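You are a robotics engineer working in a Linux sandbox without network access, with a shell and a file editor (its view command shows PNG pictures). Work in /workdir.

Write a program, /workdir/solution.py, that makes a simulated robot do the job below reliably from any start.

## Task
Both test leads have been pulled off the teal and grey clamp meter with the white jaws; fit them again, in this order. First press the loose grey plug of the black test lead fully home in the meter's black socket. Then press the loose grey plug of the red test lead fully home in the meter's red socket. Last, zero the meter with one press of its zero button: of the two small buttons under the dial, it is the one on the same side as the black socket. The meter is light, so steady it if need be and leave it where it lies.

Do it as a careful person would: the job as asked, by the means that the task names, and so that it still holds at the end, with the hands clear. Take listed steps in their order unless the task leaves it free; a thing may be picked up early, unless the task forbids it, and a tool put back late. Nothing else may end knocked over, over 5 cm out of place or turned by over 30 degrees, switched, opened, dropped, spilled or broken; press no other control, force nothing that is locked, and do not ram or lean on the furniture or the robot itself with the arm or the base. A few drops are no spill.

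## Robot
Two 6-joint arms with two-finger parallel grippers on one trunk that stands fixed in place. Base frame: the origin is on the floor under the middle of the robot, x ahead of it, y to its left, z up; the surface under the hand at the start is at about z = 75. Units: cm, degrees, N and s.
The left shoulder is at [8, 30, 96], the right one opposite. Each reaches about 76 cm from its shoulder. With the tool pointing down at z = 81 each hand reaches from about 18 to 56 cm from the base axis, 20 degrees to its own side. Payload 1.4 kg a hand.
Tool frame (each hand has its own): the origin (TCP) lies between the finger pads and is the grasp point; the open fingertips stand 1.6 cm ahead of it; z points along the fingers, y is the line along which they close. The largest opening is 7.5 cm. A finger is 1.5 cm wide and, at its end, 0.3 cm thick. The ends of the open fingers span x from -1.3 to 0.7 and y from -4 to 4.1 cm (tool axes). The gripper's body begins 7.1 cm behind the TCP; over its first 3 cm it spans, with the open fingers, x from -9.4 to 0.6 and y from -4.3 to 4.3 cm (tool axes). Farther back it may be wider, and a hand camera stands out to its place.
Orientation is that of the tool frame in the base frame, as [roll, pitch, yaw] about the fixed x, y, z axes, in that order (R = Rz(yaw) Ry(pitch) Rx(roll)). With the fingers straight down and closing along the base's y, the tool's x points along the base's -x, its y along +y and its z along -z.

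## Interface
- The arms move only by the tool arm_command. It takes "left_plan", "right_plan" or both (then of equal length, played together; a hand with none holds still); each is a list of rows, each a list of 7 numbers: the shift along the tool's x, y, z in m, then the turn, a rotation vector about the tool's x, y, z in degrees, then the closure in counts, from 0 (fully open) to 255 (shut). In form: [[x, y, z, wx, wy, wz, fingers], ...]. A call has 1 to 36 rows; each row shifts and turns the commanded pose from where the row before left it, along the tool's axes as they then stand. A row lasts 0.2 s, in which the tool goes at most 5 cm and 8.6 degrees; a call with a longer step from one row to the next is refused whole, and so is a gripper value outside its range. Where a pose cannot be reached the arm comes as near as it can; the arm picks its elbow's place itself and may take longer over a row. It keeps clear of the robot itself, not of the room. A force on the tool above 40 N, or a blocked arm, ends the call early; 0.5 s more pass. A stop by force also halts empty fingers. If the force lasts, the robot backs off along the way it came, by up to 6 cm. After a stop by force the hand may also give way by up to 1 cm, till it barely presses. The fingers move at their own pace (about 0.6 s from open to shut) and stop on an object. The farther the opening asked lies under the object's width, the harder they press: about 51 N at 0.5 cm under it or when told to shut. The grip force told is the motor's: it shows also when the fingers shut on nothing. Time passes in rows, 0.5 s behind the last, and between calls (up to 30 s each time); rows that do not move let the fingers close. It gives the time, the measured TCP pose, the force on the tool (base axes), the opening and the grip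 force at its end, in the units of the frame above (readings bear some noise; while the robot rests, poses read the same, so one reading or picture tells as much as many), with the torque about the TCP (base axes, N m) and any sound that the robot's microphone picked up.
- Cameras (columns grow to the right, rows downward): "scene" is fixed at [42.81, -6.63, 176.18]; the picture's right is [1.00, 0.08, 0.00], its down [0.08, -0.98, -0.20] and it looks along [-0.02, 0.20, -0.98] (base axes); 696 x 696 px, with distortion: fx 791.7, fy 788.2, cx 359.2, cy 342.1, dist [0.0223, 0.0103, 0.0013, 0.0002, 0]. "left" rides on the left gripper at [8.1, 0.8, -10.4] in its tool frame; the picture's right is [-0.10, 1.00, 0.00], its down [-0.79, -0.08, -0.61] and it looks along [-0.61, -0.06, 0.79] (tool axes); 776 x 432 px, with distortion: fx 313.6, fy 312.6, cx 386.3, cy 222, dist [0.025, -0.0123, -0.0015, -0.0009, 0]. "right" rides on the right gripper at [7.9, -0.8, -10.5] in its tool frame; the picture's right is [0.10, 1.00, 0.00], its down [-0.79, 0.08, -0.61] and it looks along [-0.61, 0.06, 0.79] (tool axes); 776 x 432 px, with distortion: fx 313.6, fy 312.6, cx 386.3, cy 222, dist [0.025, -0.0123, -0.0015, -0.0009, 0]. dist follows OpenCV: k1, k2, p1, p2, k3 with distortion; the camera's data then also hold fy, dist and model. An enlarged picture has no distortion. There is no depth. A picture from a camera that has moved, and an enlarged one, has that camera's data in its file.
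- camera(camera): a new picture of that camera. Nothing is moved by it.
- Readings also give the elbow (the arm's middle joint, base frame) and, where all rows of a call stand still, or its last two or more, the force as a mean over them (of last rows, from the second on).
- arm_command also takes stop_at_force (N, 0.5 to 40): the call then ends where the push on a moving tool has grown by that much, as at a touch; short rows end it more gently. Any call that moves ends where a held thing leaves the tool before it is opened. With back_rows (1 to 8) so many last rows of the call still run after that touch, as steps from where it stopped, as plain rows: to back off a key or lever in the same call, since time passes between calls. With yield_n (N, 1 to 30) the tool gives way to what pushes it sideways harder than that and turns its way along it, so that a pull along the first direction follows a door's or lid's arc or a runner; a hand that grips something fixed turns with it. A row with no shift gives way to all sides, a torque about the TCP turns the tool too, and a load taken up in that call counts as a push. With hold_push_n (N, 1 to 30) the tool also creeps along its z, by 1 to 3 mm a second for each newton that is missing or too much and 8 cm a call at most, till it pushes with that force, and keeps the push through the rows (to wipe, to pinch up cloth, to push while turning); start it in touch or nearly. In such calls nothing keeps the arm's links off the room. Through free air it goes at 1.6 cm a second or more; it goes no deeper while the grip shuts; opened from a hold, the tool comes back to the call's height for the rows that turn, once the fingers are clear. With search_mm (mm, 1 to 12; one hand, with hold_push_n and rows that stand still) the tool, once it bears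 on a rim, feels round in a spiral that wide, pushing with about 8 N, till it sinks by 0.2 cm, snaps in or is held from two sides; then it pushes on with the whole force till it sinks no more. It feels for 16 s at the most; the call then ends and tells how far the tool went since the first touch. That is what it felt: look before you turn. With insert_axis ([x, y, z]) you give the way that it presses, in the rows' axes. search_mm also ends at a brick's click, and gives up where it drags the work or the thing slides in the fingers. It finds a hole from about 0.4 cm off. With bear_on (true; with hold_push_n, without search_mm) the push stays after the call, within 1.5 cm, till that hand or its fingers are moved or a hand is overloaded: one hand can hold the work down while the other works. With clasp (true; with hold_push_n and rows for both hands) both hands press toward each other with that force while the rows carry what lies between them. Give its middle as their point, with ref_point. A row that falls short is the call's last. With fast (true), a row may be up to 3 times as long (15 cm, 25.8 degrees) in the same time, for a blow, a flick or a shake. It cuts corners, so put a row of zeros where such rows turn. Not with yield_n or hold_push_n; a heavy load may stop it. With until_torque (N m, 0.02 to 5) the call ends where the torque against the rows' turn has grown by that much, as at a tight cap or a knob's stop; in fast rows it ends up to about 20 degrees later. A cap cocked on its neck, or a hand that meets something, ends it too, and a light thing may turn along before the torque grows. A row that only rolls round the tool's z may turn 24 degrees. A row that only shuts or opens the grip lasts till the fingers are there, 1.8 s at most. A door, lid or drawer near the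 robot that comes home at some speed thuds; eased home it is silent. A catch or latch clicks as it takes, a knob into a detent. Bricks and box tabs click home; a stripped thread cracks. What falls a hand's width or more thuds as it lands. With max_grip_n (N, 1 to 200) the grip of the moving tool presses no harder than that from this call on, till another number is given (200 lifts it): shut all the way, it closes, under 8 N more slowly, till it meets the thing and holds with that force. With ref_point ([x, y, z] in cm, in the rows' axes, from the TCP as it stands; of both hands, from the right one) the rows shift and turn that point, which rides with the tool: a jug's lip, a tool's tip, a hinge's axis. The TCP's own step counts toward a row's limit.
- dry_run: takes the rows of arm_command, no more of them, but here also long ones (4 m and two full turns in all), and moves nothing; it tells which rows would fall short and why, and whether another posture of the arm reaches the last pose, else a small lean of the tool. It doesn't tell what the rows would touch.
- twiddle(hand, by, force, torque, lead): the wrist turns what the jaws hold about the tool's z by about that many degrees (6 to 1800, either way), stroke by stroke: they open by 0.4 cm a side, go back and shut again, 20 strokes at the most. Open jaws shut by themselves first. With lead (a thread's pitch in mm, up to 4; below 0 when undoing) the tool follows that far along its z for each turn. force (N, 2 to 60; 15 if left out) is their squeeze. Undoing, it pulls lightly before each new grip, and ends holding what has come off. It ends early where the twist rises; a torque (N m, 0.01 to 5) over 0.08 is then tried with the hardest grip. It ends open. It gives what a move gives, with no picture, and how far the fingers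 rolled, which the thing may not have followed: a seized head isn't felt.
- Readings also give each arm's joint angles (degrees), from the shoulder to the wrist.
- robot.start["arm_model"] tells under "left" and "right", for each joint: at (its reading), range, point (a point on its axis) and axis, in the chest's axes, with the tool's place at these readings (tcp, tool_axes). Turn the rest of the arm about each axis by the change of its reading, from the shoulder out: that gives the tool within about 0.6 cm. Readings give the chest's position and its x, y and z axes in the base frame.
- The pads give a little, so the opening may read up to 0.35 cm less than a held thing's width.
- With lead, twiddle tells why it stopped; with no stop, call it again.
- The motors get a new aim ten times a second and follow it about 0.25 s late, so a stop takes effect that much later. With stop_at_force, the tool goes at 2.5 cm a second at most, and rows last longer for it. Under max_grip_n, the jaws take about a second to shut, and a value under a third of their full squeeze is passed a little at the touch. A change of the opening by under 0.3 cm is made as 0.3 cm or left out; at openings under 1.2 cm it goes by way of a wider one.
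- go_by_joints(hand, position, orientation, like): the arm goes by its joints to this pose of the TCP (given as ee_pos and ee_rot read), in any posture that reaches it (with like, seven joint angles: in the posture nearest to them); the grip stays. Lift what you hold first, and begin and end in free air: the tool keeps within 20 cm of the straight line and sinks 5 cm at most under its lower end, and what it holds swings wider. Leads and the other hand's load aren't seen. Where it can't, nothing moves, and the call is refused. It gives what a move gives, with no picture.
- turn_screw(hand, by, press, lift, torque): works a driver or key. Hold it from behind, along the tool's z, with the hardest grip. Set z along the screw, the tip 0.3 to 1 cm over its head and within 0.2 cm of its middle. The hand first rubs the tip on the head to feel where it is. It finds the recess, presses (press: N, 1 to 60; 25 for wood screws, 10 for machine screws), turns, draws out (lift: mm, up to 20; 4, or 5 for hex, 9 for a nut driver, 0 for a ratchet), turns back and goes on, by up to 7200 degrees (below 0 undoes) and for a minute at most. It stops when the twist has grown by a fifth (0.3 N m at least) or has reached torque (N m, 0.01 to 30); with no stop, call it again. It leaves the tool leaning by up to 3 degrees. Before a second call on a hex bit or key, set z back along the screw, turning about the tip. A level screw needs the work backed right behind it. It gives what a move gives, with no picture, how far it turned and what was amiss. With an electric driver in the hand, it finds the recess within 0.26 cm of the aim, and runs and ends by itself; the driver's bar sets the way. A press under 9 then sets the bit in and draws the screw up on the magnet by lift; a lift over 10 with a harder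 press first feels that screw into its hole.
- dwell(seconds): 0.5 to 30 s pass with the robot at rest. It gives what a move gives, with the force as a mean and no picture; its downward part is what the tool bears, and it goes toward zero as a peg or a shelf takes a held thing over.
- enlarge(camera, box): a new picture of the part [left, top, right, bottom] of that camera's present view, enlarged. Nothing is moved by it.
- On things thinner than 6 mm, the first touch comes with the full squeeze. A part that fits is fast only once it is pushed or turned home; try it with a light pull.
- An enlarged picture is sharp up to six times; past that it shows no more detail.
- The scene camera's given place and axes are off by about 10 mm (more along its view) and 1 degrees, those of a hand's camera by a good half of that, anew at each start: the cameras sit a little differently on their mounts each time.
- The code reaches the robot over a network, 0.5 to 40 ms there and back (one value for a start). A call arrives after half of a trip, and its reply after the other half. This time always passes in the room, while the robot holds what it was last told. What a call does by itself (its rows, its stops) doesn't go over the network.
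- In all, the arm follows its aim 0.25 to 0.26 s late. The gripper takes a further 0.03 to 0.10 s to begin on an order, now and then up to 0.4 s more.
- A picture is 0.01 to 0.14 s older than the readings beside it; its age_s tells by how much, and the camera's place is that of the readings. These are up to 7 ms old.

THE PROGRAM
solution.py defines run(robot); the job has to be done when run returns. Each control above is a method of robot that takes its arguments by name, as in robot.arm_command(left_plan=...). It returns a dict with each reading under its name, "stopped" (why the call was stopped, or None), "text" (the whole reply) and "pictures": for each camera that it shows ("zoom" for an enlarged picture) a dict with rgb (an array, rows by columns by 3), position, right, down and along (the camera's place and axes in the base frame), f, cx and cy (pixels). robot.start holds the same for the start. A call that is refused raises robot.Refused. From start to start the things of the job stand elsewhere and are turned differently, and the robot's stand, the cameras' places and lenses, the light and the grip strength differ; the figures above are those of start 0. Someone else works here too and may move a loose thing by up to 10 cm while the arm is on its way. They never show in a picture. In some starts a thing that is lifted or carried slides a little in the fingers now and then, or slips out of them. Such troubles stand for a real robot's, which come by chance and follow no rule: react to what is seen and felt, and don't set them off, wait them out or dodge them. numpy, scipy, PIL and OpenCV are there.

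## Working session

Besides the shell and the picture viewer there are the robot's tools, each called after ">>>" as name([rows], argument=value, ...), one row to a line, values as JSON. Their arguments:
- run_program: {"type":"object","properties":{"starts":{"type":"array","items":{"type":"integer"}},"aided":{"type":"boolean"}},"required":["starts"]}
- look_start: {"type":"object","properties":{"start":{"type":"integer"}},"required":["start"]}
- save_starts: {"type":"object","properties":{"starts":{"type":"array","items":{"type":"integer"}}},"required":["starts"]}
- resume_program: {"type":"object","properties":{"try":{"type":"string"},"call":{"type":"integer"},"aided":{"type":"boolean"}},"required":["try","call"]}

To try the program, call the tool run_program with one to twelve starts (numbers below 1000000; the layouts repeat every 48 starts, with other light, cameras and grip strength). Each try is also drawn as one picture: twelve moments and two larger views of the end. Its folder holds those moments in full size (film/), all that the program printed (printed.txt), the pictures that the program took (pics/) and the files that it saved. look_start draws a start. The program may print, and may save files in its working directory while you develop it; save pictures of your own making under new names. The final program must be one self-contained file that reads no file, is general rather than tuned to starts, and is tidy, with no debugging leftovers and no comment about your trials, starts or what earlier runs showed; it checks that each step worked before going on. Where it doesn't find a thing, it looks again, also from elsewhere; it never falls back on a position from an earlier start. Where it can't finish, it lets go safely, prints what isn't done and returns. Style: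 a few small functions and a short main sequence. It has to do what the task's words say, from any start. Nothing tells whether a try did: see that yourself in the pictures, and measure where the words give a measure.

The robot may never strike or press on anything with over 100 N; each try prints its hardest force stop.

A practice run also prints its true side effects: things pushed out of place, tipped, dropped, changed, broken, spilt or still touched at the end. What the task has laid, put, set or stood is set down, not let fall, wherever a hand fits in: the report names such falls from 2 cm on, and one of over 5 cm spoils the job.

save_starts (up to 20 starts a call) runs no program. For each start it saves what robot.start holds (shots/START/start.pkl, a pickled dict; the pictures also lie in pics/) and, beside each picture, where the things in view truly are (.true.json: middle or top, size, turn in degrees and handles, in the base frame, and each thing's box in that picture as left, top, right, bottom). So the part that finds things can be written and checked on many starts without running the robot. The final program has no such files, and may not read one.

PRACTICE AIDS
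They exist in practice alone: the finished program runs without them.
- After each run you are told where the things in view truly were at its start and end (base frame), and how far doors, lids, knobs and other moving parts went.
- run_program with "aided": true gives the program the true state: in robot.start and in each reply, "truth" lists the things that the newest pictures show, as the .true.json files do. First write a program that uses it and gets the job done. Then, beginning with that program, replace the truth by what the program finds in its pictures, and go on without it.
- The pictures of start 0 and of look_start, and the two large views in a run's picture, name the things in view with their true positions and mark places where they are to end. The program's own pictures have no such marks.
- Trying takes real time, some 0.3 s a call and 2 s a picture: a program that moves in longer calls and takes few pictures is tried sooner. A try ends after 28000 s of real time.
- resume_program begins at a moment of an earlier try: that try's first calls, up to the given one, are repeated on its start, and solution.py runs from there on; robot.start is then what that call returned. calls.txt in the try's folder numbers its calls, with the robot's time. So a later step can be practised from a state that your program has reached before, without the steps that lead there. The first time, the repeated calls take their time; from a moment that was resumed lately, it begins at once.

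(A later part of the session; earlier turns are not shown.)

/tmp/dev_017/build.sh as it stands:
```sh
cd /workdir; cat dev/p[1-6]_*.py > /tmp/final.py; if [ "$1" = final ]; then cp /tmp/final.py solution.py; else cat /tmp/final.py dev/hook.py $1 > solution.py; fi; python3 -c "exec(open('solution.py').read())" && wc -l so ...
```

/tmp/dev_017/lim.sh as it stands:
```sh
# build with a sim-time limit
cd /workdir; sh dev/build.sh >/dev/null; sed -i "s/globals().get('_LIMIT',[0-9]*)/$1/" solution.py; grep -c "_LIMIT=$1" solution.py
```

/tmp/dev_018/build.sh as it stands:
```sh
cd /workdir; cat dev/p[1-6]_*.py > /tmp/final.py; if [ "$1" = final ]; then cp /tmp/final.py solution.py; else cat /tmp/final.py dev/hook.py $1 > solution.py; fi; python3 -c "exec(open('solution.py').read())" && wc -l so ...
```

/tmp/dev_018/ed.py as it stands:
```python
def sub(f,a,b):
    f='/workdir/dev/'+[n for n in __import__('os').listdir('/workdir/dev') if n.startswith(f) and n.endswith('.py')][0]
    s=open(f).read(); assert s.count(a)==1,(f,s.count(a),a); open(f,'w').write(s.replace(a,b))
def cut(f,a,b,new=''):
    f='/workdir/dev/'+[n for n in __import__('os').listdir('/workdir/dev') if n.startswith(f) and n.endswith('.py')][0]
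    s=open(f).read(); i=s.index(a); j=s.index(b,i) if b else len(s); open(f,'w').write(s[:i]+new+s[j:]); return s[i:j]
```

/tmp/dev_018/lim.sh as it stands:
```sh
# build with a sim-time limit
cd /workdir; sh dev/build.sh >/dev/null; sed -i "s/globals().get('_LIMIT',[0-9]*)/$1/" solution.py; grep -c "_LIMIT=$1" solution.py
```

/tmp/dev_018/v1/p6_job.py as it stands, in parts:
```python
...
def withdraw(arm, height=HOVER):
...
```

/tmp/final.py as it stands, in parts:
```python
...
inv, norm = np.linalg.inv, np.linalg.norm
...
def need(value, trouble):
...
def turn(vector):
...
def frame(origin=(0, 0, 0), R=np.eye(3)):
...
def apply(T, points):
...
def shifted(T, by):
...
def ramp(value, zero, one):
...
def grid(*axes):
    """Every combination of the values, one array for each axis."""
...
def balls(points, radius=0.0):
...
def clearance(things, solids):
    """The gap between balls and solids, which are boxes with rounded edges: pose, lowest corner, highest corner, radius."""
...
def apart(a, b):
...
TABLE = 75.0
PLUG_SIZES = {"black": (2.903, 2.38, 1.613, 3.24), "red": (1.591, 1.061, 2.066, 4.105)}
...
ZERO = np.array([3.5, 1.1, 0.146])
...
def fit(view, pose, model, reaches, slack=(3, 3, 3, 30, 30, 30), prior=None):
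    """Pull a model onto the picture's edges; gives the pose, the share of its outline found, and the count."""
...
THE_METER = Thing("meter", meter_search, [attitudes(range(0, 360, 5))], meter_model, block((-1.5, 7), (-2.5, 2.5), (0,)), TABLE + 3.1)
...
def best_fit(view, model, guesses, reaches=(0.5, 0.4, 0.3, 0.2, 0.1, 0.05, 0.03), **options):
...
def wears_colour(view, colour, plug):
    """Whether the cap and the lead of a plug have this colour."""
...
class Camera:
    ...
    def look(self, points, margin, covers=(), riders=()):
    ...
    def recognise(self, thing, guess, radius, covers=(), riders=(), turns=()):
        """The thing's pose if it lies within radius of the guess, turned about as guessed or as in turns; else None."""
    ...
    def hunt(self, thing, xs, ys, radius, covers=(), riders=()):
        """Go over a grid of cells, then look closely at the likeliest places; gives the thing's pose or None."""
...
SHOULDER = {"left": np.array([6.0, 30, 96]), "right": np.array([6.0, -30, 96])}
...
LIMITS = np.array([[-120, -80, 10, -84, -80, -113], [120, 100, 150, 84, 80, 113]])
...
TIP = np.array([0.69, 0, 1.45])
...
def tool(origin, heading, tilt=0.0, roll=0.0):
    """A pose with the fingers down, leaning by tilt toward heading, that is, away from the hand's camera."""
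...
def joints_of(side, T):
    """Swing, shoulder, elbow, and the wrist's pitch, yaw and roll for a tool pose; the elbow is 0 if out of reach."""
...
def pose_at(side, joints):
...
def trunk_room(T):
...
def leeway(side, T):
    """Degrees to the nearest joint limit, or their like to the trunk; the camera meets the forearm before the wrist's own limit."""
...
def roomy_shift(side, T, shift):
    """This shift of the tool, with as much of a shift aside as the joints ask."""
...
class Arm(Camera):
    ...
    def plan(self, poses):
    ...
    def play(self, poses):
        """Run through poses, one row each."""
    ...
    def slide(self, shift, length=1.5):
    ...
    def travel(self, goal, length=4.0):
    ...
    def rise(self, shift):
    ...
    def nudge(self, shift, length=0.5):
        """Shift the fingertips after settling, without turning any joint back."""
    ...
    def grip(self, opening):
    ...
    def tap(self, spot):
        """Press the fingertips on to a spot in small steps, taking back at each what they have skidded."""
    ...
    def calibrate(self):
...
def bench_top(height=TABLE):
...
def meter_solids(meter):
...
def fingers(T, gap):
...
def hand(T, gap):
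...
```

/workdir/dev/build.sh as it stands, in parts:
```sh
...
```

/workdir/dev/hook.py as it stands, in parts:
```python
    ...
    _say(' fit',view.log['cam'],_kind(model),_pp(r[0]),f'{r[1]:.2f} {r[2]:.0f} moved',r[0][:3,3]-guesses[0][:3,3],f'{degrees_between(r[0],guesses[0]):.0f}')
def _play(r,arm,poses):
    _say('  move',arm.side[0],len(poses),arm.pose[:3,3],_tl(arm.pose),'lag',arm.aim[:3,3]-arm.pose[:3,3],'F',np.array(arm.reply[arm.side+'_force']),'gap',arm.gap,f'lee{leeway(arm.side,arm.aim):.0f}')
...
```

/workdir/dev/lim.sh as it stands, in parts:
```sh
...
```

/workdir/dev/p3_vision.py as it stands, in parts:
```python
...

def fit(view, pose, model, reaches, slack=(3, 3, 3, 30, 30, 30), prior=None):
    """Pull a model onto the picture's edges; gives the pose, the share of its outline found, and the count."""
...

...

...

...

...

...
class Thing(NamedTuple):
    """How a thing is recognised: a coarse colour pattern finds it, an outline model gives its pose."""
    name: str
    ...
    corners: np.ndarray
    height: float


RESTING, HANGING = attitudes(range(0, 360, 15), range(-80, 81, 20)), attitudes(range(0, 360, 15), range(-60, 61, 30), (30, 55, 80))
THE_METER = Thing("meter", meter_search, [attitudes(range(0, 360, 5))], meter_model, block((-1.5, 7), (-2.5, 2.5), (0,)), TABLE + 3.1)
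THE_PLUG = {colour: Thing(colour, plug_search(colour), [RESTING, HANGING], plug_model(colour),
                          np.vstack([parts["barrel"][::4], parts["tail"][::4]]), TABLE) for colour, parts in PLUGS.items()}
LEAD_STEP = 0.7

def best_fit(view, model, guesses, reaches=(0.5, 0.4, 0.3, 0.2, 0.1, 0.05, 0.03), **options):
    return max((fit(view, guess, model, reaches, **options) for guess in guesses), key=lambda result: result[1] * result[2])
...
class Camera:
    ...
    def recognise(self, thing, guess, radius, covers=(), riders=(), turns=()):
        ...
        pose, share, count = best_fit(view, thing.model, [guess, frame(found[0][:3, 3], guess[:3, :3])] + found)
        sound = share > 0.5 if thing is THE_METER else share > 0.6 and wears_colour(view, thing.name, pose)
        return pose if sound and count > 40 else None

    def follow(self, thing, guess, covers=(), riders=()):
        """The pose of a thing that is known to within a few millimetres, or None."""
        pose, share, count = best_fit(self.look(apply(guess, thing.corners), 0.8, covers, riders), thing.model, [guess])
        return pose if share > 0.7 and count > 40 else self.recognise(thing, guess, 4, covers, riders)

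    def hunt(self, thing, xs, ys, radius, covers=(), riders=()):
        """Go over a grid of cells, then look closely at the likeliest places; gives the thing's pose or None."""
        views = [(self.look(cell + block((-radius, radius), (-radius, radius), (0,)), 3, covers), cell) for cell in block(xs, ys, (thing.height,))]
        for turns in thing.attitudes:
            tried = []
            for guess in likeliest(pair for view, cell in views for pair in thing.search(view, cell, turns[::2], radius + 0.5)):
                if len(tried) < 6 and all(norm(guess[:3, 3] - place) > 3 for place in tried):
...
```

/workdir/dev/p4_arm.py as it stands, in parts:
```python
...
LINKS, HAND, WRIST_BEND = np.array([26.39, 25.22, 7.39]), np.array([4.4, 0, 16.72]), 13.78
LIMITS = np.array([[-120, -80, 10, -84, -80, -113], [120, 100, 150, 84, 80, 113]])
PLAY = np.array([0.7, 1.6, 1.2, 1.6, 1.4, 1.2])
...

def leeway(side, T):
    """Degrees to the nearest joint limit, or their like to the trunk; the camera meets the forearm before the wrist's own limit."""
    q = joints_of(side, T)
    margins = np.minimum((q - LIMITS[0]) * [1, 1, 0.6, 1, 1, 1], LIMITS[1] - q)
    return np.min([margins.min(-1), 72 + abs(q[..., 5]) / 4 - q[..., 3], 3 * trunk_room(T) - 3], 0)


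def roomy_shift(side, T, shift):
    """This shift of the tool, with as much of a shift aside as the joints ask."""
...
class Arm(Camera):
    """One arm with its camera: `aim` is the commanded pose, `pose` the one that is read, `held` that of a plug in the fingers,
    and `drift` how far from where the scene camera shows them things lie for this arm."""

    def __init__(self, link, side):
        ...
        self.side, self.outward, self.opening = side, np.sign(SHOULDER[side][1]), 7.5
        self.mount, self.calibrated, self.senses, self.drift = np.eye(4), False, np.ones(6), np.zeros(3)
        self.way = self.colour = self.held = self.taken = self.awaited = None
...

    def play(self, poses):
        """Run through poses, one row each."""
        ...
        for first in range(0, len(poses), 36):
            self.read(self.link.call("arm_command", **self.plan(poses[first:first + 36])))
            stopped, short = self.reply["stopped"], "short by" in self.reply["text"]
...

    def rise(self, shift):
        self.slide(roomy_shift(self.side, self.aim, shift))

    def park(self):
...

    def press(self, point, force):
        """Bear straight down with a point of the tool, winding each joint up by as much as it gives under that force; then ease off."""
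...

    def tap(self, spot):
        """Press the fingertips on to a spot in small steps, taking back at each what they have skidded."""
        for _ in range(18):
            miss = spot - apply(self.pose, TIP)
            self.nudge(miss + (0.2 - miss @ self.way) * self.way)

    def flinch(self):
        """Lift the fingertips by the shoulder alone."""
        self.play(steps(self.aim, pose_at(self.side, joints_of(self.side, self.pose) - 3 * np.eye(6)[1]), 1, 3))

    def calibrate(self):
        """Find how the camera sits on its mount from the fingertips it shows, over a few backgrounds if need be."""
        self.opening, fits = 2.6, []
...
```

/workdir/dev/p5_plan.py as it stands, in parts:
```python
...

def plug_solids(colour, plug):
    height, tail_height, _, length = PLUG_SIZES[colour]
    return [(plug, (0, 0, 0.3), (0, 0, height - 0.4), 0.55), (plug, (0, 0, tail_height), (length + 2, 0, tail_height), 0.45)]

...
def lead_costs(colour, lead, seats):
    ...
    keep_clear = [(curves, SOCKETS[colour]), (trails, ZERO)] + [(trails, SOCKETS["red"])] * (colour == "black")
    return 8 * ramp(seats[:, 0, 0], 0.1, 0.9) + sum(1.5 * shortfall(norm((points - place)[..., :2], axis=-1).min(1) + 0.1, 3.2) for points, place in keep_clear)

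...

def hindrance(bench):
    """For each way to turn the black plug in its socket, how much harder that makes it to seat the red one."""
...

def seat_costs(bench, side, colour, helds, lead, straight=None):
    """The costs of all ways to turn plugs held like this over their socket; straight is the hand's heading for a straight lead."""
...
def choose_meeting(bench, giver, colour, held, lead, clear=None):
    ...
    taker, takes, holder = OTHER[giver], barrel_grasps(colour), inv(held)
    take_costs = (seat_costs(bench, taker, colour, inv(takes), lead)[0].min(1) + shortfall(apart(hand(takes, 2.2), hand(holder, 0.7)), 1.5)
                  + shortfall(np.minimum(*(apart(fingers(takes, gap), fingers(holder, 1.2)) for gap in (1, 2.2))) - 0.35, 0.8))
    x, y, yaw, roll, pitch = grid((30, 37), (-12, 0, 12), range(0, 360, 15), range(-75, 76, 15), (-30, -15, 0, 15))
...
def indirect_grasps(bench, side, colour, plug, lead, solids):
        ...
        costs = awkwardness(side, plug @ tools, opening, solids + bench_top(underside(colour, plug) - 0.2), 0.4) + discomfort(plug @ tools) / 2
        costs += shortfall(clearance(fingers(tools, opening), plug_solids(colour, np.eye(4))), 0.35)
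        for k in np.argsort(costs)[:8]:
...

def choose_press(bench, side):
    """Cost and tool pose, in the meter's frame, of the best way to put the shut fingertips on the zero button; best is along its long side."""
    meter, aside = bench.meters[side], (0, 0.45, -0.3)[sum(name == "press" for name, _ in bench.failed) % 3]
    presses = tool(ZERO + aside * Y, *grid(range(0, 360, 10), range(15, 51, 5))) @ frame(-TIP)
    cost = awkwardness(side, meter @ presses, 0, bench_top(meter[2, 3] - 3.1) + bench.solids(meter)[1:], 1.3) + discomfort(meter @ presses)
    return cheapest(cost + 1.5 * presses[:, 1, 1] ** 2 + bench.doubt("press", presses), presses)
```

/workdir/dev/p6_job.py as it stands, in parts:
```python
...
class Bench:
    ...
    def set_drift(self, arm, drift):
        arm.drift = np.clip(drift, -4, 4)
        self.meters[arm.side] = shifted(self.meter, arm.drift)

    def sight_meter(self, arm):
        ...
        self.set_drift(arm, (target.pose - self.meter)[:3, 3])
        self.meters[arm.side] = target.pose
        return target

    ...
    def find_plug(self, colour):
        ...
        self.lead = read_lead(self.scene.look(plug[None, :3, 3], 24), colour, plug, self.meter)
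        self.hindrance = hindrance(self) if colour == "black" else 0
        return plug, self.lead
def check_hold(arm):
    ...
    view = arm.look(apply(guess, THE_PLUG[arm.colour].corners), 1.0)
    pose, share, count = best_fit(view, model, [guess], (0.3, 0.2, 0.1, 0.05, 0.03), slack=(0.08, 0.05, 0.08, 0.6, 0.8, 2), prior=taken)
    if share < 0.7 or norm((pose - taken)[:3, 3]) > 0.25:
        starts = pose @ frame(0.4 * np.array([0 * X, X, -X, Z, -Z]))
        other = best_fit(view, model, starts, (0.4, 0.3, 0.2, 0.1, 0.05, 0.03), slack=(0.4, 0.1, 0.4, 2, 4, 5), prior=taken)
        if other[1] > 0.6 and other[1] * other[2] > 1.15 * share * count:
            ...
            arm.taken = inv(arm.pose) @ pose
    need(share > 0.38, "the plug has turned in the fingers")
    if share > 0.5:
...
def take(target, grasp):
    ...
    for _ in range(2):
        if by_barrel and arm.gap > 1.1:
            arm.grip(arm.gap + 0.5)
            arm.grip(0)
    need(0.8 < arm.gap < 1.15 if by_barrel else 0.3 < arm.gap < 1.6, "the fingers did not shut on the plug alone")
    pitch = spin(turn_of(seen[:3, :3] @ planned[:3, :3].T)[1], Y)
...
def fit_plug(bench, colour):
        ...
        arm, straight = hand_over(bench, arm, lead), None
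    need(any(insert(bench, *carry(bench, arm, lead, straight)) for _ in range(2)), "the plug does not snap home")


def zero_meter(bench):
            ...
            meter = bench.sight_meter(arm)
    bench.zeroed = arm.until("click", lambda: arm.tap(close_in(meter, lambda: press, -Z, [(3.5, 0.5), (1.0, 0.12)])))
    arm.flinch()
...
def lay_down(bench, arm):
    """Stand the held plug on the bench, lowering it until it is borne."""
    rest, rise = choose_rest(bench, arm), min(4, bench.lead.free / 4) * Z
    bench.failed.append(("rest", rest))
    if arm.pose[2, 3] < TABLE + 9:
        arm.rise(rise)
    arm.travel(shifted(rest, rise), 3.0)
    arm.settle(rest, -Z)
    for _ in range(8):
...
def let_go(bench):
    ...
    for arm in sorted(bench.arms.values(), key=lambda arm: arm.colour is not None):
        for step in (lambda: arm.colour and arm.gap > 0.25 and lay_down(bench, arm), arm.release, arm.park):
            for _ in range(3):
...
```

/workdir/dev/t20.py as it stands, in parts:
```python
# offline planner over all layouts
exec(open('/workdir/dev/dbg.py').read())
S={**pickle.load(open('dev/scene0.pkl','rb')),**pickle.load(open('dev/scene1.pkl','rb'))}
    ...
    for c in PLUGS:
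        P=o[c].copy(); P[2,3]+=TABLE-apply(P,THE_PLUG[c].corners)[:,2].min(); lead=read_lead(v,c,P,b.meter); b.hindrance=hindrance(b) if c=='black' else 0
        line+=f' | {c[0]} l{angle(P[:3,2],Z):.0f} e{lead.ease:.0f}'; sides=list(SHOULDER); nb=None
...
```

```bash
cd /workdir; mkdir -p /tmp/dev_022 && cp dev/p*.py dev/hook.py /tmp/dev_022/; cat > /tmp/e.py <<'E'
import sys; sys.path.insert(0,'/workdir/dev')
from ed import *
# 1 tap and flinch
cut('p4_','    def tap(self, spot):','    def calibrate(self):','''    def tap(self, spot):
        """Press the fingertips on to a spot in small steps, and in tiny ones where they may touch, taking back at each what they have skidded."""
        for _ in range(48):
            miss = spot - apply(self.pose, TIP)
            ahead = miss @ self.way
            self.nudge(miss + (np.clip(ahead - 0.45, 0.06, 0.2) - ahead) * self.way)

    def flinch(self):
        """Snatch the fingertips up by the shoulder alone, so that they do not scrape."""
        self.play([pose_at(self.side, joints_of(self.side, self.pose) - 7 * np.eye(6)[1])], fast=True)

''')
sub('p4_','def play(self, poses):','def play(self, poses, **options):')
sub('p4_','**self.plan(poses[first:first + 36])))','**self.plan(poses[first:first + 36]), **options))')
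# 2 check_hold
sub('p6_','need(share > 0.38, ','need(share > 0.2, ')
sub('p6_','if by_barrel and arm.gap > 1.1:','if by_barrel and arm.gap > 1.08:')
sub('p6_','need(0.8 < arm.gap < 1.15 if','need(0.8 < arm.gap <= 1.08 if')
# 3 reach
cut('p4_','def leeway(side, T):','def roomy_shift','''def leeway(side, T):
    """Degrees to the nearest joint limit, or their like to full stretch and to the trunk; the camera meets the forearm before the wrist's own limit."""
    q = joints_of(side, T)
    stretch = 178 * (0.997 - np.cos(np.radians(q[..., 2] / 2)))
    return np.min([np.minimum(q - LIMITS[0], LIMITS[1] - q).min(-1), stretch, 72 + abs(q[..., 5]) / 4 - q[..., 3], 3 * trunk_room(T) - 3], 0)


''')
sub('p4_','[[-120, -80, 10, -84','[[-120, -80, 0, -84')
# 4 rise
sub('p4_','''    def rise(self, shift):
        self.slide(roomy_shift(self.side, self.aim, shift))''','''    def rise(self, shift):
        """Go up by a shift, and by as much more as the hand has been bearing down."""
        self.slide(roomy_shift(self.side, self.aim, shift) + max(0, self.pose[2, 3] - self.aim[2, 3] - 0.5) * Z)''')
sub('p6_','''    rest, rise = choose_rest(bench, arm), min(4, bench.lead.free / 4) * Z
    bench.failed.append(("rest", rest))
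    if arm.pose[2, 3] < TABLE + 9:
        arm.rise(rise)
    arm.travel(shifted(rest, rise), 3.0)
''','''    rest, height = choose_rest(bench, arm), min(7, bench.lead.free / 3)
    bench.failed.append(("rest", rest))
    arm.rise(max(0.5, rest[2, 3] + height - arm.pose[2, 3]) * Z)
    arm.travel(shifted(rest, height * Z), 3.0)
''')
# 6 follow
cut('p3_','    def follow(self, thing','    def hunt(','''    def follow(self, thing, guess, covers=(), riders=()):
        """The pose of a thing that is known to within a few millimetres, or None; if much is hidden, it is looked for all around first."""
        view = self.look(apply(guess, thing.corners), 0.8, covers, riders)
        for reaches, slack in (REACHES, LOOSE), (REACHES[2:], (0.3, 0.3, 0.3, 3, 3, 3)):
            pose, share, count = best_fit(view, thing.model, [guess], reaches, slack=slack)
            if share > thing.least + 0.1 and count > 40:
                return pose
        found = self.recognise(thing, guess, 4, covers, riders)
        return pose if found is None and share > 0.4 and count > 30 else found

''')
sub('p3_','''        sound = share > 0.5 if thing is THE_METER else share > 0.6 and wears_colour(view, thing.name, pose)
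        return pose if sound and count > 40 else None''','''        return pose if share > thing.least and count > 40 and (thing is THE_METER or wears_colour(view, thing.name, pose)) else None''')
sub('p3_','''an outline model gives its pose."""''','''an outline model gives its pose if the least share of it shows."""''')
sub('p3_','    height: float\n','    height: float\n    least: float\n')
sub('p3_','TABLE + 3.1)\nTHE_PLUG','TABLE + 3.1, 0.5)\nTHE_PLUG')
sub('p3_','parts["tail"][::4]]), TABLE) for','parts["tail"][::4]]), TABLE, 0.6) for')
sub('p3_','def fit(view, pose, model, reaches, slack=(3, 3, 3, 30, 30, 30), prior=None):','REACHES, LOOSE = (0.5, 0.4, 0.3, 0.2, 0.1, 0.05, 0.03), (3, 3, 3, 30, 30, 30)\n\n\ndef fit(view, pose, model, reaches, slack=LOOSE, prior=None):')
sub('p3_','reaches=(0.5, 0.4, 0.3, 0.2, 0.1, 0.05, 0.03), **options','reaches=REACHES, **options')
sub('p6_','[guess], (0.3, 0.2, 0.1, 0.05, 0.03), slack','[guess], REACHES[2:], slack')
sub('p6_','starts, (0.4, 0.3, 0.2, 0.1, 0.05, 0.03), slack','starts, REACHES[1:], slack')
# 5 retrace
sub('p6_','''    need(any(insert(bench, *carry(bench, arm, lead, straight)) for _ in range(2)), "the plug does not snap home")
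''','''    start = arm.aim
    need(any(insert(bench, *carry(bench, arm, lead, straight)) for _ in range(2)), "the plug does not snap home")
    arm.withdraw(start)
''')
sub('p4_','''    def press(self, point, force):''','''    def withdraw(self, pose):
        """Open wide and go back over an earlier pose, which sheds a lead that has wound round a finger since."""
        self.grip(7.5)
        self.travel(shifted(pose, roomy_shift(self.side, pose, 3 * Z)))

    def press(self, point, force):''')
sub('p6_','arm.release, arm.park):','arm.release, lambda: arm.opening < 7.5 and arm.grip(7.5), arm.park):')
sub('p6_','[(3.5, 0.5), (1.0, 0.12)]','[(3.5, 0.5), (1.0, 0.2)]')
# lean of the meter for each arm
sub('p6_','''        self.meters[arm.side] = shifted(self.meter, arm.drift)
''','''        self.meters[arm.side] = frame(self.meter[:3, 3] + arm.drift, arm.lean @ self.meter[:3, :3])
''')
sub('p6_','''        self.meters[arm.side] = target.pose
''','''        self.meters[arm.side], arm.lean = target.pose, turn(np.degrees(np.cross(self.meter[:3, 2], target.pose[:3, 2])))
''')
sub('p4_','''    and `drift` how far from where the scene camera shows them things lie for this arm."""''','''    and `drift` and `lean` how things lie for this arm, compared with what the scene camera shows."""''')
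sub('p4_','self.mount, self.calibrated, self.senses, self.drift = np.eye(4), False, np.ones(6), np.zeros(3)','self.mount, self.calibrated, self.senses, self.drift, self.lean = np.eye(4), False, np.ones(6), np.zeros(3), np.eye(3)')
# columns
sub('p5_','''def plug_solids(colour, plug):
    height, tail_height, _, length = PLUG_SIZES[colour]
    return [(plug, (0, 0, 0.3), (0, 0, height - 0.4), 0.55), (plug, (0, 0, tail_height), (length + 2, 0, tail_height), 0.45)]''',
'''def plug_solids(colour, plug, seated=True):
    """The barrel and the tail; the room under the tail of a seated plug cannot be reached from above."""
    height, tail_height, _, length = PLUG_SIZES[colour]
    return [(plug, (0, 0, 0.3), (0, 0, height - 0.4), 0.55), (plug, (0, 0, 0 if seated else tail_height), (length + 2, 0, tail_height), 0.45)]''')
sub('p5_','plug_solids(colour, np.eye(4))), 0.35)','plug_solids(colour, np.eye(4), seated=False)), 0.35)')
# sight line at the hand-over
sub('p5_','''    take_costs = (seat_costs(bench, taker, colour, inv(takes), lead)[0].min(1) + shortfall(apart(hand(takes, 2.2), hand(holder, 0.7)), 1.5)
''','''    sights = balls(np.linspace(apply(takes, (8, 0, -10.4)) + 2.3 * Z, Z, 30, axis=1))
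    take_costs = (seat_costs(bench, taker, colour, inv(takes), lead)[0].min(1) + shortfall(apart(hand(takes, 2.2), hand(holder, 0.7)), 1.5)
                  + 5 * ramp(apart(sights, np.vstack([fingers(holder, 0.7), hand(holder, 0.7)])), 1.0, 0.2)
''')
# the press
cut('p5_','def choose_press(bench, side):',None,'''def choose_press(bench, side):
    """Cost and tool pose, in the meter's frame, of the best way to put the shut fingertips on the zero button."""
    costs, presses = press_costs(bench, side)
    for colour, seat in bench.seated.items():
        costs = costs + jostle(presses, colour, seat)
    return cheapest(costs + bench.doubt("press", presses), presses)
''')
cut('p5_','def hindrance(bench):','def seat_costs','''def press_costs(bench, side):
    """The costs and the tool poses, in the meter's frame, of pressing the zero button on a bare meter; best is upright and along its long side."""
    meter, aside = bench.meters[side], (0, 0.45, -0.3)[sum(name == "press" for name, _ in bench.failed) % 3]
    heading, tilt, roll = grid(range(0, 360, 12), range(10, 61, 7), (-24, -12, 0, 12, 24))
    presses = tool(ZERO + aside * Y, heading, tilt, roll) @ frame(-TIP)
    costs = awkwardness(side, meter @ presses, 0, bench_top(meter[2, 3] - 3.1) + meter_solids(meter)[1:], 1.3)
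    return costs + (tilt / 16) ** 2 + (roll / 12) ** 2 + 1.5 * presses[:, 1, 1] ** 2, presses


def jostle(presses, colour, seat):
    """How near a hand that presses the button comes to a seated plug."""
    solids = plug_solids(colour, seat)
    return shortfall(clearance(fingers(presses, 0), solids), 1.3) + shortfall(clearance(hand(presses, 0), solids), 1.2)


def hindrance(bench, colour):
    """For each way to turn a plug in its socket, how much harder that makes what is left to do."""
    costs, presses = map(np.concatenate, zip(*(press_costs(bench, side) for side in SHOULDER)))
    best = np.argsort(costs)[:300]
    costs, presses = costs[best] + sum(jostle(presses[best], *seated) for seated in bench.seated.items()), presses[best]
    total = np.array([(costs + jostle(presses, colour, seat)).min().clip(0, 40) for seat in SEATS[colour]])
    seats = SEATS["red"][::2]
    for tools in np.split(barrel_grasps("red"), 2) * (colour == "black"):
        poses = seats @ tools[1::2, None]
        costs = np.min([seat_reach(bench, side, poses) for side in SHOULDER], 0) + 10 * ramp(seats[:, 0, 0], 0.1, 0.9)
        total += np.array([(costs + crowding("red", poses, seats, plug_solids("black", black))).min().clip(0, 30) / 2 for black in SEATS["black"]])
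    return total - total.min()


''')
sub('p5_','return 8 * ramp(seats[:, 0, 0], 0.1, 0.9) + sum','return 10 * ramp(seats[:, 0, 0], 0.1, 0.9) + sum')
sub('p6_','hindrance(self) if colour == "black" else 0','hindrance(self, colour)')
E
python3 /tmp/e.py; sed -i "s/hindrance(b) if c=='black' else 0/hindrance(b,c)/" dev/t20.py; sed -i 's/def _play(r,arm,poses):/def _play(r,arm,poses,**k):/' dev/hook.py; sh dev/build.sh; cat dev/dbg.py | head -20; (python3 dev/t20.py $(seq 0 2 47) > /tmp/a0.txt 2>&1 &  python3 dev/t20.py $(seq 1 2 47) > /tmp/a1.txt 2>&1; wait); sort -n /tmp/a0.txt /tmp/a1.txt
```

```text
1600 solution.py
import pickle,json,time,sys,glob
for n in ('p1_geom','p2_shapes','p3_vision','p4_arm','p5_plan','sheet'): exec(open(f'/workdir/dev/{n}.py').read())
np.set_printoptions(precision=2, suppress=True, linewidth=170)
def load(p):
    j=json.load(open(p+'.json')); j={k:(np.array(v) if isinstance(v,list) else v) for k,v in j.items()}; j['rgb']=cv2.imread(p+'.png')[...,::-1].copy(); return j
def undist(p):
    K=np.array([[p['f'],0,p['cx']],[0,p['fy'],p['cy']],[0,0,1]]); K2=K.copy(); K2[1,1]=p['f']
    q=dict(p); q['rgb']=cv2.undistort(p['rgb'],K,np.array(p['dist']),None,K2); return q
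def pose_of(r,hand): return frame(r[hand+'_ee_pos'],Rotation.from_euler('xyz',r[hand+'_ee_rot'],degrees=True).as_matrix())
def draw(view,pose,model,im=None,reach=3):
    if im is None: im=np.ascontiguousarray(np.clip(view.rgb[...,::-1]*165,0,255).astype(np.uint8))
    f=match(view,pose,model,reach)
    if f is None: return im
    P,N,E,W=f; uv=view.project(apply(pose,P)); m=abs(((uv-E)*N).sum(1))
    for p,w,e in zip(uv,W,m): cv2.circle(im,(int(p[0]*16),int(p[1]*16)),18,(0,255,0) if w>.5 and e<1.3 else (0,0,255),-1,cv2.LINE_AA,4)
    return im

def bundle(items,params,free,make,model_of,install,reaches=(5,4,3,2.5,2.5),dof=6,prior=None,sig=None):
    """items: [view,pose,key]; make(params,key)->parts; install(params) sets globals"""
    from scipy.sparse import lil_matrix
 0 | b l0 e32 8 r seat t40 r0 seat 7 y78 t38 L1 | r l0 e-1 11 l seat t30 r0 seat 11 y180 t27 L0 | z 7 l t13 9s
 1 | b l80 e-6 25 r hand t28 r0 M12 f0 seat 6 y150 t43 L0 | r l40 e-13 33 r hand t9 r0 M21 f0 seat 13 y174 t47 L0 | z 1 l t8 33s
 2 | b l0 e162 PIN3/14 7 r seat t30 r0 PULL 6 x-0 turn36 [-16.   0.  11.] seat 6 y102 t29 L0 | r l0 e-5 4 l seat t-0 r0 seat 4 y-114 t2 L0 | z 2 l t9 16s
 3 | b l0 e-105 3 l seat t25 r0 seat 2 y156 t22 L0 | r l20 e-90 PIN14/0 38 r seat t25 r10 PULL 5 x1 turn69 [-7.  1.  4.] seat 27 y-6 t22 L12 | z 5 r t22 34s
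 4 | b l0 e6 2 l seat t15 r0 seat 2 y168 t14 L0 | r l20 e168 21 r seat t-0 r20 seat 12 y-66 t0 L4 | z 2 l t11 18s
 5 | b l0 e-23 9 l seat t45 r0 seat 7 y132 t46 L0 | r l0 e45 15 r seat t40 r0 seat 9 y-174 t38 L0 | z 11 l t54 7s
 6 | b l20 e-179 PIN21/-6 5 r seat t28 r0 seat 4 y-174 t29 L1 | r l20 e-26 12 l seat t10 r20 seat 7 y-84 t9 L0 | z 1 l t10 7s
 7 | b l0 e-31 8 l seat t15 r0 seat 7 y-174 t25 L1 | r l60 e96 25 l hand t19 r0 M13 f0 seat 11 y180 t35 L0 | z 2 l t5 23s
 8 | b l0 e-73 9 r seat t5 r0 seat 9 y162 t3 L0 | r l0 e-68 3 r seat t30 r0 seat 3 y-90 t31 L0 | z 2 r t10 7s
 9 | b l0 e36 6 r seat t40 r0 seat 5 y174 t37 L1 | r l0 e-27 10 r seat t35 r0 seat 9 y-174 t32 L0 | z 14 l t52 7s
10 | b l0 e26 33 l seat t45 r0 seat 31 y-24 t47 L15 | r l0 e98 26 l seat t45 r0 seat 25 y-36 t46 L9 | z 12 r t33 29s
11 | b l0 e36 18 r seat t45 r0 seat 8 y72 t41 L3 | r l0 e75 6 r seat t40 r0 seat 5 y-114 t36 L0 | z 9 r t27 7s
12 | b l60 e40 31 r hand t-9 r0 M9 f0 seat 3 y180 t31 L1 | r l0 e10 9 r seat t25 r0 seat 9 y-174 t24 L0 | z 1 l t17 19s
13 | b l20 e107 PIN11/5 6 l seat t-0 r0 PULL 6 x-1 turn40 [-9.  3.  3.] seat 6 y138 t1 L0 | r l0 e-129 8 l seat t15 r0 seat 8 y-90 t16 L0 | z 1 l t11 20s
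14 | b l0 e102 5 r seat t15 r0 seat 5 y-174 t15 L1 | r l20 e-34 22 r seat t-0 r20 seat 9 y-108 t-1 L1 | z 1 r t9 20s
15 | b l0 e-69 8 r seat t40 r0 seat 7 y-174 t39 L1 | r l0 e84 28 r seat t45 r0 seat 27 y60 t41 L8 | z 14 r t40 21s
16 | b l40 e69 17 l seat t-0 r28 seat 6 y84 t-1 L0 | r l0 e30 11 l seat t30 r0 seat 7 y-90 t31 L0 | z 1 l t11 8s
17 | b l0 e-128 14 r seat t-0 r0 seat 11 y162 t2 L0 | r l0 e-175 PIN5/9 9 r seat t-0 r0 PULL 9 x1 turn74 [-11.  -4.  10.] seat 8 y-60 t-2 L5 | z 2 r t18 25s
18 | b l40 e17 16 l seat t0 r20 seat 2 y96 t-0 L0 | r l0 e58 18 l seat t35 r0 seat 16 y-84 t35 L6 | z 1 l t10 23s
19 | b l40 e-63 14 r seat t24 r28 seat 2 y180 t23 L1 | r l40 e152 22 l seat t24 r28 seat 7 y-174 t23 L0 | z 3 l t18 22s
20 | b l0 e94 13 r seat t45 r0 seat 11 y78 t45 L1 | r l0 e-43 23 r seat t30 r0 seat 15 y-114 t29 L0 | z 10 r t45 20s
21 | b l20 e137 0 l seat t19 r0 seat 0 y102 t18 L0 | r l0 e-62 11 l seat t25 r0 seat 11 y-90 t23 L0 | z 1 l t15 9s
22 | b l20 e32 5 l seat t-0 r0 seat 1 y126 t0 L0 | r l20 e0 PIN16/1 6 r seat t15 r20 PULL 2 x4 turn15 [ 2. -9.  5.] seat 1 y-90 t16 L0 | z 1 l t12 18s
23 | b l0 e16 0 l seat t15 r0 seat 0 y90 t15 L0 | r l0 e89 7 l seat t30 r0 seat 6 y-90 t30 L0 | z 1 l t10 8s
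24 | b l0 e-147 14 l seat t35 r0 seat 6 y132 t35 L0 | r l0 e-129 15 l seat t35 r0 seat 9 y174 t35 L0 | z 1 l t10 9s
25 | b l60 e-45 18 l hand t-0 r0 M6 f0 seat 4 y84 t28 L0 | r l20 e-81 8 r seat t5 r20 seat 3 y-72 t7 L3 | z 1 r t8 22s
26 | b l0 e36 0 l seat t10 r0 seat 0 y90 t12 L0 | r l0 e-161 9 l seat t15 r0 seat 4 y-90 t17 L0 | z 1 l t12 8s
27 | b l0 e77 PIN10/9 45 r lay  t20 r0 PULL 2 x6 turn18 [ -4. -12.   5.] seat 114 y90 t22 L0 | r l20 e47 15 l seat t-0 r20 seat 10 y126 t-1 L0 | z 1 l t12 29s
28 | b l20 e98 6 r seat t0 r0 seat 1 y126 t4 L0 | r l20 e-130 PIN14/3 14 r seat t25 r20 PULL 3 x2 turn11 [-4. -5. 10.] seat 9 y174 t23 L0 | z 1 r t13 24s
29 | b l0 e76 9 r seat t40 r0 seat 6 y-174 t40 L1 | r l0 e-63 12 r seat t40 r0 seat 10 y-162 t38 L0 | z 15 r t48 6s
30 | b l0 e21 12 l seat t35 r0 seat 12 y48 t33 L8 | r l0 e-96 9 l seat t25 r0 seat 9 y174 t25 L0 | z 2 l t8 8s
31 | b l20 e34 0 l seat t9 r0 seat 0 y84 t11 L0 | r l0 e0 4 l seat t10 r0 seat 4 y-96 t11 L0 | z 1 l t11 6s
32 | b l0 e-0 2 l seat t30 r0 seat 2 y126 t27 L0 | r l20 e-13 13 r seat t0 r20 seat 8 y132 t-3 L0 | z 1 r t13 9s
33 | b l60 e37 22 r hand t-9 r0 M10 f0 seat 4 y168 t30 L0 | r l0 e46 13 r seat t40 r0 seat 12 y180 t40 L0 | z 1 l t17 17s
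34 | b l0 e-7 11 l seat t45 r0 seat 9 y168 t47 L0 | r l20 e57 22 r seat t45 r20 seat 16 y-126 t43 L0 | z 18 l t56 19s
35 | b l0 e18 0 r seat t20 r0 seat 0 y90 t19 L0 | r l0 e13 2 r seat t5 r0 seat 2 y-78 t6 L1 | z 1 r t9 8s
36 | b l20 e-129 10 l seat t37 r0 seat 9 y174 t42 L1 | r l0 e29 15 r seat t30 r0 seat 14 y180 t28 L0 | z 2 r t18 7s
37 | b l0 e15 3 r seat t-0 r0 seat 1 y108 t-1 L0 | r l20 e-57 9 r seat t-0 r20 seat 4 y-72 t1 L3 | z 1 r t16 9s
38 | b l20 e-66 2 r seat t19 r0 seat 2 y84 t21 L0 | r l80 e45 33 l hand t29 r0 M14 f1 seat 10 y132 t0 L0 | z 1 r t11 19s
39 | b l0 e-126 46 l lay  t-0 r0 seat 111 y102 t2 L0 | r l0 e-163 32 l seat t20 r0 seat 28 y0 t22 L12 | z 2 l t12 32s
40 | b l20 e130 PIN24/-10 29 l hand t-0 r0 M17 f0 seat 10 y66 t41 L4 | r l20 e70 26 l seat t45 r20 seat 20 y168 t44 L0 | z 6 r t32 32s
41 | b l0 e-62 PIN8/20 13 r seat t35 r0 PULL 20 x7 turn37 [ 19. -23.   7.] seat 12 y60 t36 L5 | r l0 e61 16 l seat t45 r0 seat 14 y-66 t44 L4 | z 4 r t25 23s
42 | b l0 e35 1 r seat t15 r0 seat 1 y102 t15 L0 | r l40 e44 31 r hand t9 r0 M19 f0 seat 15 y180 t45 L0 | z 2 r t10 22s
43 | b l0 e-5 5 l seat t35 r0 seat 4 y114 t37 L0 | r l0 e-165 2 r seat t10 r0 seat 2 y-90 t11 L0 | z 1 r t9 9s
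44 | b l0 e-180 PIN14/1 8 r seat t25 r0 PULL 21 x18 turn25 [-3.  3.  3.] seat 2 y108 t24 L0 | r l20 e-38 22 r seat t40 r20 seat 16 y168 t39 L0 | z 4 r t23 37s
45 | b l0 e-145 37 r seat t25 r0 seat 29 y-120 t25 L6 | r l0 e-64 45 r lay  t10 r0 seat 227 y-96 t12 L0 | z 3 r t22 30s
46 | b l0 e77 3 l seat t30 r0 seat 2 y90 t30 L0 | r l0 e-68 13 l seat t40 r0 seat 12 y-174 t41 L0 | z 3 l t24 9s
47 | b l0 e-28 4 r seat t30 r0 seat 3 y174 t30 L1 | r l20 e23 29 r seat t20 r20 seat 14 y-168 t19 L0 | z 7 r t12 23s
```

```bash
cd /workdir; sh dev/lim.sh 700
```

```text
1
```

>>> run_program(starts=[21,23,26,27,28,29,30,31,32,33,34,35])

```text
start 21: the program ran to its end; ended at 193 s after 131 calls; force stops 0; side effects: none; picture: runs/028_start21/film.png
truly, at the start (base frame, cm): black meter plug middle [44.4, 7.2, 75.9], turned 46.0 degrees; clamp meter middle [53.4, 18.5, 76.5], turned -1.0 degrees; red meter plug middle [45.7, -12.7, 75.6], turned -20.0 degrees; meter zero button middle [52.2, 12.1, 78.1], slid to -0.0 (shut 0.0, open 0.1); circuit board middle [43.6, -31.6, 78.6], turned 177.0 degrees; board holder middle [43.6, -31.6, 77.9], turned 177.0 degrees; probe station middle [42.8, -35.5, 76.4], turned 176.0 degrees; needle point three middle [44.6, -38.0, 78.8], turned to 0.2 degrees (shut 0.0, open -6.0); red hook-up wire middle [46.8, -23.6, 78.3]; blue hook-up wire middle [46.3, -23.4, 78.1]; needle point two middle [45.9, -38.2, 78.8], turned to 0.2 degrees (shut 0.0, open -6.0); needle post seven middle [38.1, -40.4, 78.7], turned to 0.0 degrees (shut 0.0, open 25.0); black hook-up wire middle [47.0, -23.6, 78.0]; needle post six middle [39.5, -40.5, 78.7], turned to 0.0 degrees (shut 0.0, open 25.0); probe needle four middle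 [42.2, -40.4, 78.9], slid to 0.0 (shut 0.0, open 1.2); needle post five middle [40.9, -40.5, 78.7], turned to 0.0 degrees (shut 0.0, open 25.0)
truly, at the end (base frame, cm): black meter plug middle [50.8, 8.7, 79.7], turned 149.0 degrees; clamp meter middle [53.4, 18.5, 76.5], turned -1.0 degrees; red meter plug middle [54.3, 6.7, 79.0], turned -63.0 degrees; meter zero button middle [52.1, 12.1, 78.1], slid to -0.0 (shut 0.0, open 0.1); probe needle seven middle [36.8, -44.1, 78.9], slid to 0.0 (shut 0.0, open 1.2); probe needle six middle [38.3, -44.5, 79.0], slid to 0.0 (shut 0.0, open 1.2); probe needle five middle [39.2, -44.4, 78.9], slid to 0.0 (shut 0.0, open 1.2); needle post seven middle [38.1, -40.4, 78.7], turned to 0.0 degrees (shut 0.0, open 25.0); needle post six middle [39.5, -40.5, 78.7], turned to 0.0 degrees (shut 0.0, open 25.0); probe needle three middle [42.0, -45.6, 79.0], slid to 0.0 (shut 0.0, open 0.4); needle post five middle [40.9, -40.5, 78.7], turned to 0.0 degrees (shut 0.0, open 25.0); test lead clip middle [43.6, -46.4, 79.7], turned 176.0 degrees; probe needle four middle [42.2, -40.4, 78.9], slid to 0.0 (shut 0.0, open 1.2); red test lead middle [35.2, -57.5, 75.9]; needle post four middle [42.4, -40.7, 78.7], turned to 0.0 degrees (shut 0.0, open 25.0); probe needle two middle [43.8, -45.6, 79.0], slid to 0.0 (shut 0.0, open 0.4)
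truly, parts that move: meter zero button slides from 0 (shut) to 1 (open) mm: -0 at the start, -0 to 0.6 on the way, -0 at the end; needle point three turns from 0 (shut) to -6 (open) degrees: 0.2 at the start, 0.2 to 0.2 on the way, 0.2 at the end; needle point two turns from 0 (shut) to -6 (open) degrees: 0.2 at the start, 0.2 to 0.2 on the way, 0.2 at the end; needle post seven turns from 0 (shut) to 25 (open) degrees: 0 at the start, 0 to 0 on the way, 0 at the end; needle post six turns from 0 (shut) to 25 (open) degrees: 0 at the start, 0 to 0 on the way, 0 at the end; probe needle four slides from 0 (shut) to 12 (open) mm: 0 at the start, 0 to 0 on the way, 0 at the end; needle post five turns from 0 (shut) to 25 (open) degrees: 0 at the start, 0 to 0 on the way, 0 at the end; ribbon cable turns from 0 (shut) to 80 (open) degrees: -0 at the start, -0 to -0 on the way, -0 at the end

start 23: the program ran to its end; ended at 491 s after 289 calls; force stops 0; side effects: meter was pushed out of place; fuse b was pushed out of place; picture: runs/028_start23/film.png
truly, at the start (base frame, cm): black meter plug middle [40.1, -0.7, 76.2], turned -162.0 degrees; clamp meter middle [38.7, 8.6, 76.5], turned 76.0 degrees; red meter plug middle [43.8, -7.5, 75.7], turned 145.0 degrees; meter zero button middle [44.7, 6.0, 78.1], slid to -0.0 (shut 0.0, open 0.1); circuit board middle [38.6, -31.6, 78.6], turned 177.0 degrees; board holder middle [38.6, -31.6, 77.9], turned 177.0 degrees; red hook-up wire middle [41.8, -23.6, 78.3]; blue hook-up wire middle [41.3, -23.4, 78.1]; black hook-up wire middle [42.0, -23.6, 78.0]; orange hook-up wire middle [42.5, -23.8, 77.7]; needle point three middle [39.6, -38.0, 78.8], turned to 0.2 degrees (shut 0.0,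 open -6.0); needle point two middle [40.9, -38.2, 78.8], turned to 0.2 degrees (shut 0.0, open -6.0); probe station middle [37.8, -35.5, 76.4], turned 176.0 degrees; teal hook-up wire middle [42.8, -23.9, 77.4]; needle point one middle [41.9, -38.2, 78.8], turned to 0.2 degrees (shut 0.0, open -6.0); channel one scope probe middle [47.8, -36.4, 78.6], turned 176.0 degrees
truly, at the end (base frame, cm): black meter plug middle [34.9, 28.2, 79.7], turned 5.0 degrees; clamp meter middle [35.8, 17.8, 76.5], turned -162.0 degrees; red meter plug middle [29.9, 26.2, 79.0], turned -133.0 degrees; meter zero button middle [34.8, 24.2, 78.1], slid to -0.0 (shut 0.0, open 0.1); probe needle seven middle [31.8, -44.1, 78.9], slid to 0.0 (shut 0.0, open 1.2); probe needle six middle [33.3, -44.5, 79.0], slid to 0.0 (shut 0.0, open 1.2); probe needle five middle [34.2, -44.4, 78.9], slid to 0.0 (shut 0.0, open 1.2); needle post seven middle [33.1, -40.4, 78.7], turned to 0.0 degrees (shut 0.0, open 25.0); needle post six middle [34.5, -40.5, 78.7], turned to 0.0 degrees (shut 0.0, open 25.0); probe needle three middle [37.0, -45.6, 79.0], slid to 0.0 (shut 0.0, open 0.4); needle post five middle [35.9, -40.5, 78.7], turned to 0.0 degrees (shut 0.0, open 25.0); test lead clip middle [38.6, -46.4, 79.7], turned 176.0 degrees; probe needle four middle [37.2, -40.4, 78.9], slid to 0.0 (shut 0.0, open 1.2); needle post four middle [37.4, -40.7, 78.7], turned to 0.0 degrees (shut 0.0, open 25.0); probe needle two middle [38.8, -45.6, 79.0], slid to 0.0 (shut 0.0, open 0.4); needle post three middle [38.9, -40.8, 78.7], turned to 0.0 degrees (shut 0.0, open 25.0)
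truly, parts that move: meter zero button slides from 0 (shut) to 1 (open) mm: -0 at the start, -0 to 0.7 on the way, -0 at the end; needle point three turns from 0 (shut) to -6 (open) degrees: 0.2 at the start, 0.2 to 0.2 on the way, 0.2 at the end; needle point two turns from 0 (shut) to -6 (open) degrees: 0.2 at the start, 0.2 to 0.2 on the way, 0.2 at the end; needle point one turns from 0 (shut) to -6 (open) degrees: 0.2 at the start, 0.2 to 0.2 on the way, 0.2 at the end; meter dial turns from 0 (shut) to 105 (open) degrees: 35 at the start, 35 to 35 on the way, 35 at the end; ribbon cable turns from 0 (shut) to 80 (open) degrees: -0 at the start, -0 to -0 on the way, -0 at the end; ribbon cable turns from 0 (shut) to 80 (open) degrees: -0.1 at the start, -0.1 to -0.1 on the way, -0.1 at the end; ribbon cable turns from 0 (shut) to 80 (open) degrees: 0.1 at the start, 0.1 to 0.1 on the way, 0.1 at the end

start 26: the program ran to its end; ended at 178 s after 123 calls; force stops 0; side effects: none; picture: runs/028_start26/film.png
truly, at the start (base frame, cm): black meter plug middle [29.6, 11.4, 76.3], turned 127.0 degrees; clamp meter middle [48.5, 24.9, 76.5], turned 4.0 degrees; red meter plug middle [47.3, 3.0, 75.5], turned 72.0 degrees; meter zero button middle [47.8, 18.4, 78.1], slid to -0.0 (shut 0.0, open 0.1); needle point three middle [39.6, -33.0, 78.8], turned to 0.2 degrees (shut 0.0, open -6.0); needle point two middle [40.9, -33.2, 78.8], turned to 0.2 degrees (shut 0.0, open -6.0); needle point one middle [41.9, -33.2, 78.8], turned to 0.2 degrees (shut 0.0, open -6.0); circuit board middle [38.6, -26.6, 78.6], turned 177.0 degrees; probe needle four middle [37.2, -35.4, 78.9], slid to 0.0 (shut 0.0, open 1.2); needle post three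 middle [38.9, -35.8, 78.7], turned to 0.0 degrees (shut 0.0, open 25.0); needle post two middle [40.4, -36.0, 78.7], turned to 0.1 degrees (shut 0.0, open 25.0); needle post four middle [37.4, -35.7, 78.7], turned to 0.0 degrees (shut 0.0, open 25.0); board holder middle [38.6, -26.6, 77.9], turned 177.0 degrees; needle post one middle [41.8, -36.2, 78.7], turned to 0.0 degrees (shut 0.0, open 9.0); probe station middle [37.8, -30.5, 76.4], turned 176.0 degrees; needle post five middle [35.9, -35.5, 78.7], turned to 0.0 degrees (shut 0.0, open 25.0)
truly, at the end (base frame, cm): black meter plug middle [47.3, 14.0, 79.7], turned -158.0 degrees; clamp meter middle [48.5, 25.0, 76.5], turned 4.0 degrees; red meter plug middle [52.2, 15.3, 79.0], turned 32.0 degrees; meter zero button middle [47.9, 18.5, 78.1], slid to -0.0 (shut 0.0, open 0.1); probe needle seven middle [31.8, -39.1, 78.9], slid to 0.0 (shut 0.0, open 1.2); probe needle six middle [33.3, -39.5, 79.0], slid to 0.0 (shut 0.0, open 1.2); probe needle five middle [34.2, -39.4, 78.9], slid to 0.0 (shut 0.0, open 1.2); needle post seven middle [33.1, -35.4, 78.7], turned to 0.0 degrees (shut 0.0, open 25.0); probe needle three middle [37.0, -40.6, 79.0], slid to -0.0 (shut 0.0, open 0.4); test lead clip middle [38.6, -41.4, 79.7], turned 176.0 degrees; needle post six middle [34.5, -35.5, 78.7], turned to 0.0 degrees (shut 0.0, open 25.0); red test lead middle [30.2, -52.5, 75.9]; probe needle two middle [38.8, -40.6, 79.0], slid to 0.0 (shut 0.0, open 0.4); needle post five middle [35.9, -35.5, 78.7], turned to 0.0 degrees (shut 0.0, open 25.0); probe needle four middle [37.2, -35.4, 78.9], slid to 0.0 (shut 0.0, open 1.2); needle post four middle [37.4, -35.7, 78.7], turned to 0.0 degrees (shut 0.0, open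 25.0)
truly, parts that move: meter zero button slides from 0 (shut) to 1 (open) mm: -0 at the start, -0 to 0.8 on the way, -0 at the end; needle point three turns from 0 (shut) to -6 (open) degrees: 0.2 at the start, 0.2 to 0.2 on the way, 0.2 at the end; needle point two turns from 0 (shut) to -6 (open) degrees: 0.2 at the start, 0.2 to 0.2 on the way, 0.2 at the end; needle point one turns from 0 (shut) to -6 (open) degrees: 0.2 at the start, 0.2 to 0.2 on the way, 0.2 at the end; probe needle four slides from 0 (shut) to 12 (open) mm: 0 at the start, 0 to 0 on the way, 0 at the end; needle post three turns from 0 (shut) to 25 (open) degrees: 0 at the start, 0 to 0 on the way, 0 at the end; needle post two turns from 0 (shut) to 25 (open) degrees: 0.1 at the start, 0.1 to 0.1 on the way, 0.1 at the end; needle post four turns from 0 (shut) to 25 (open) degrees: 0 at the start, 0 to 0 on the way, 0 at the end

start 27: the program ran to its end; ended at 304 s after 176 calls; force stops 0; side effects: none; picture: runs/028_start27/film.png
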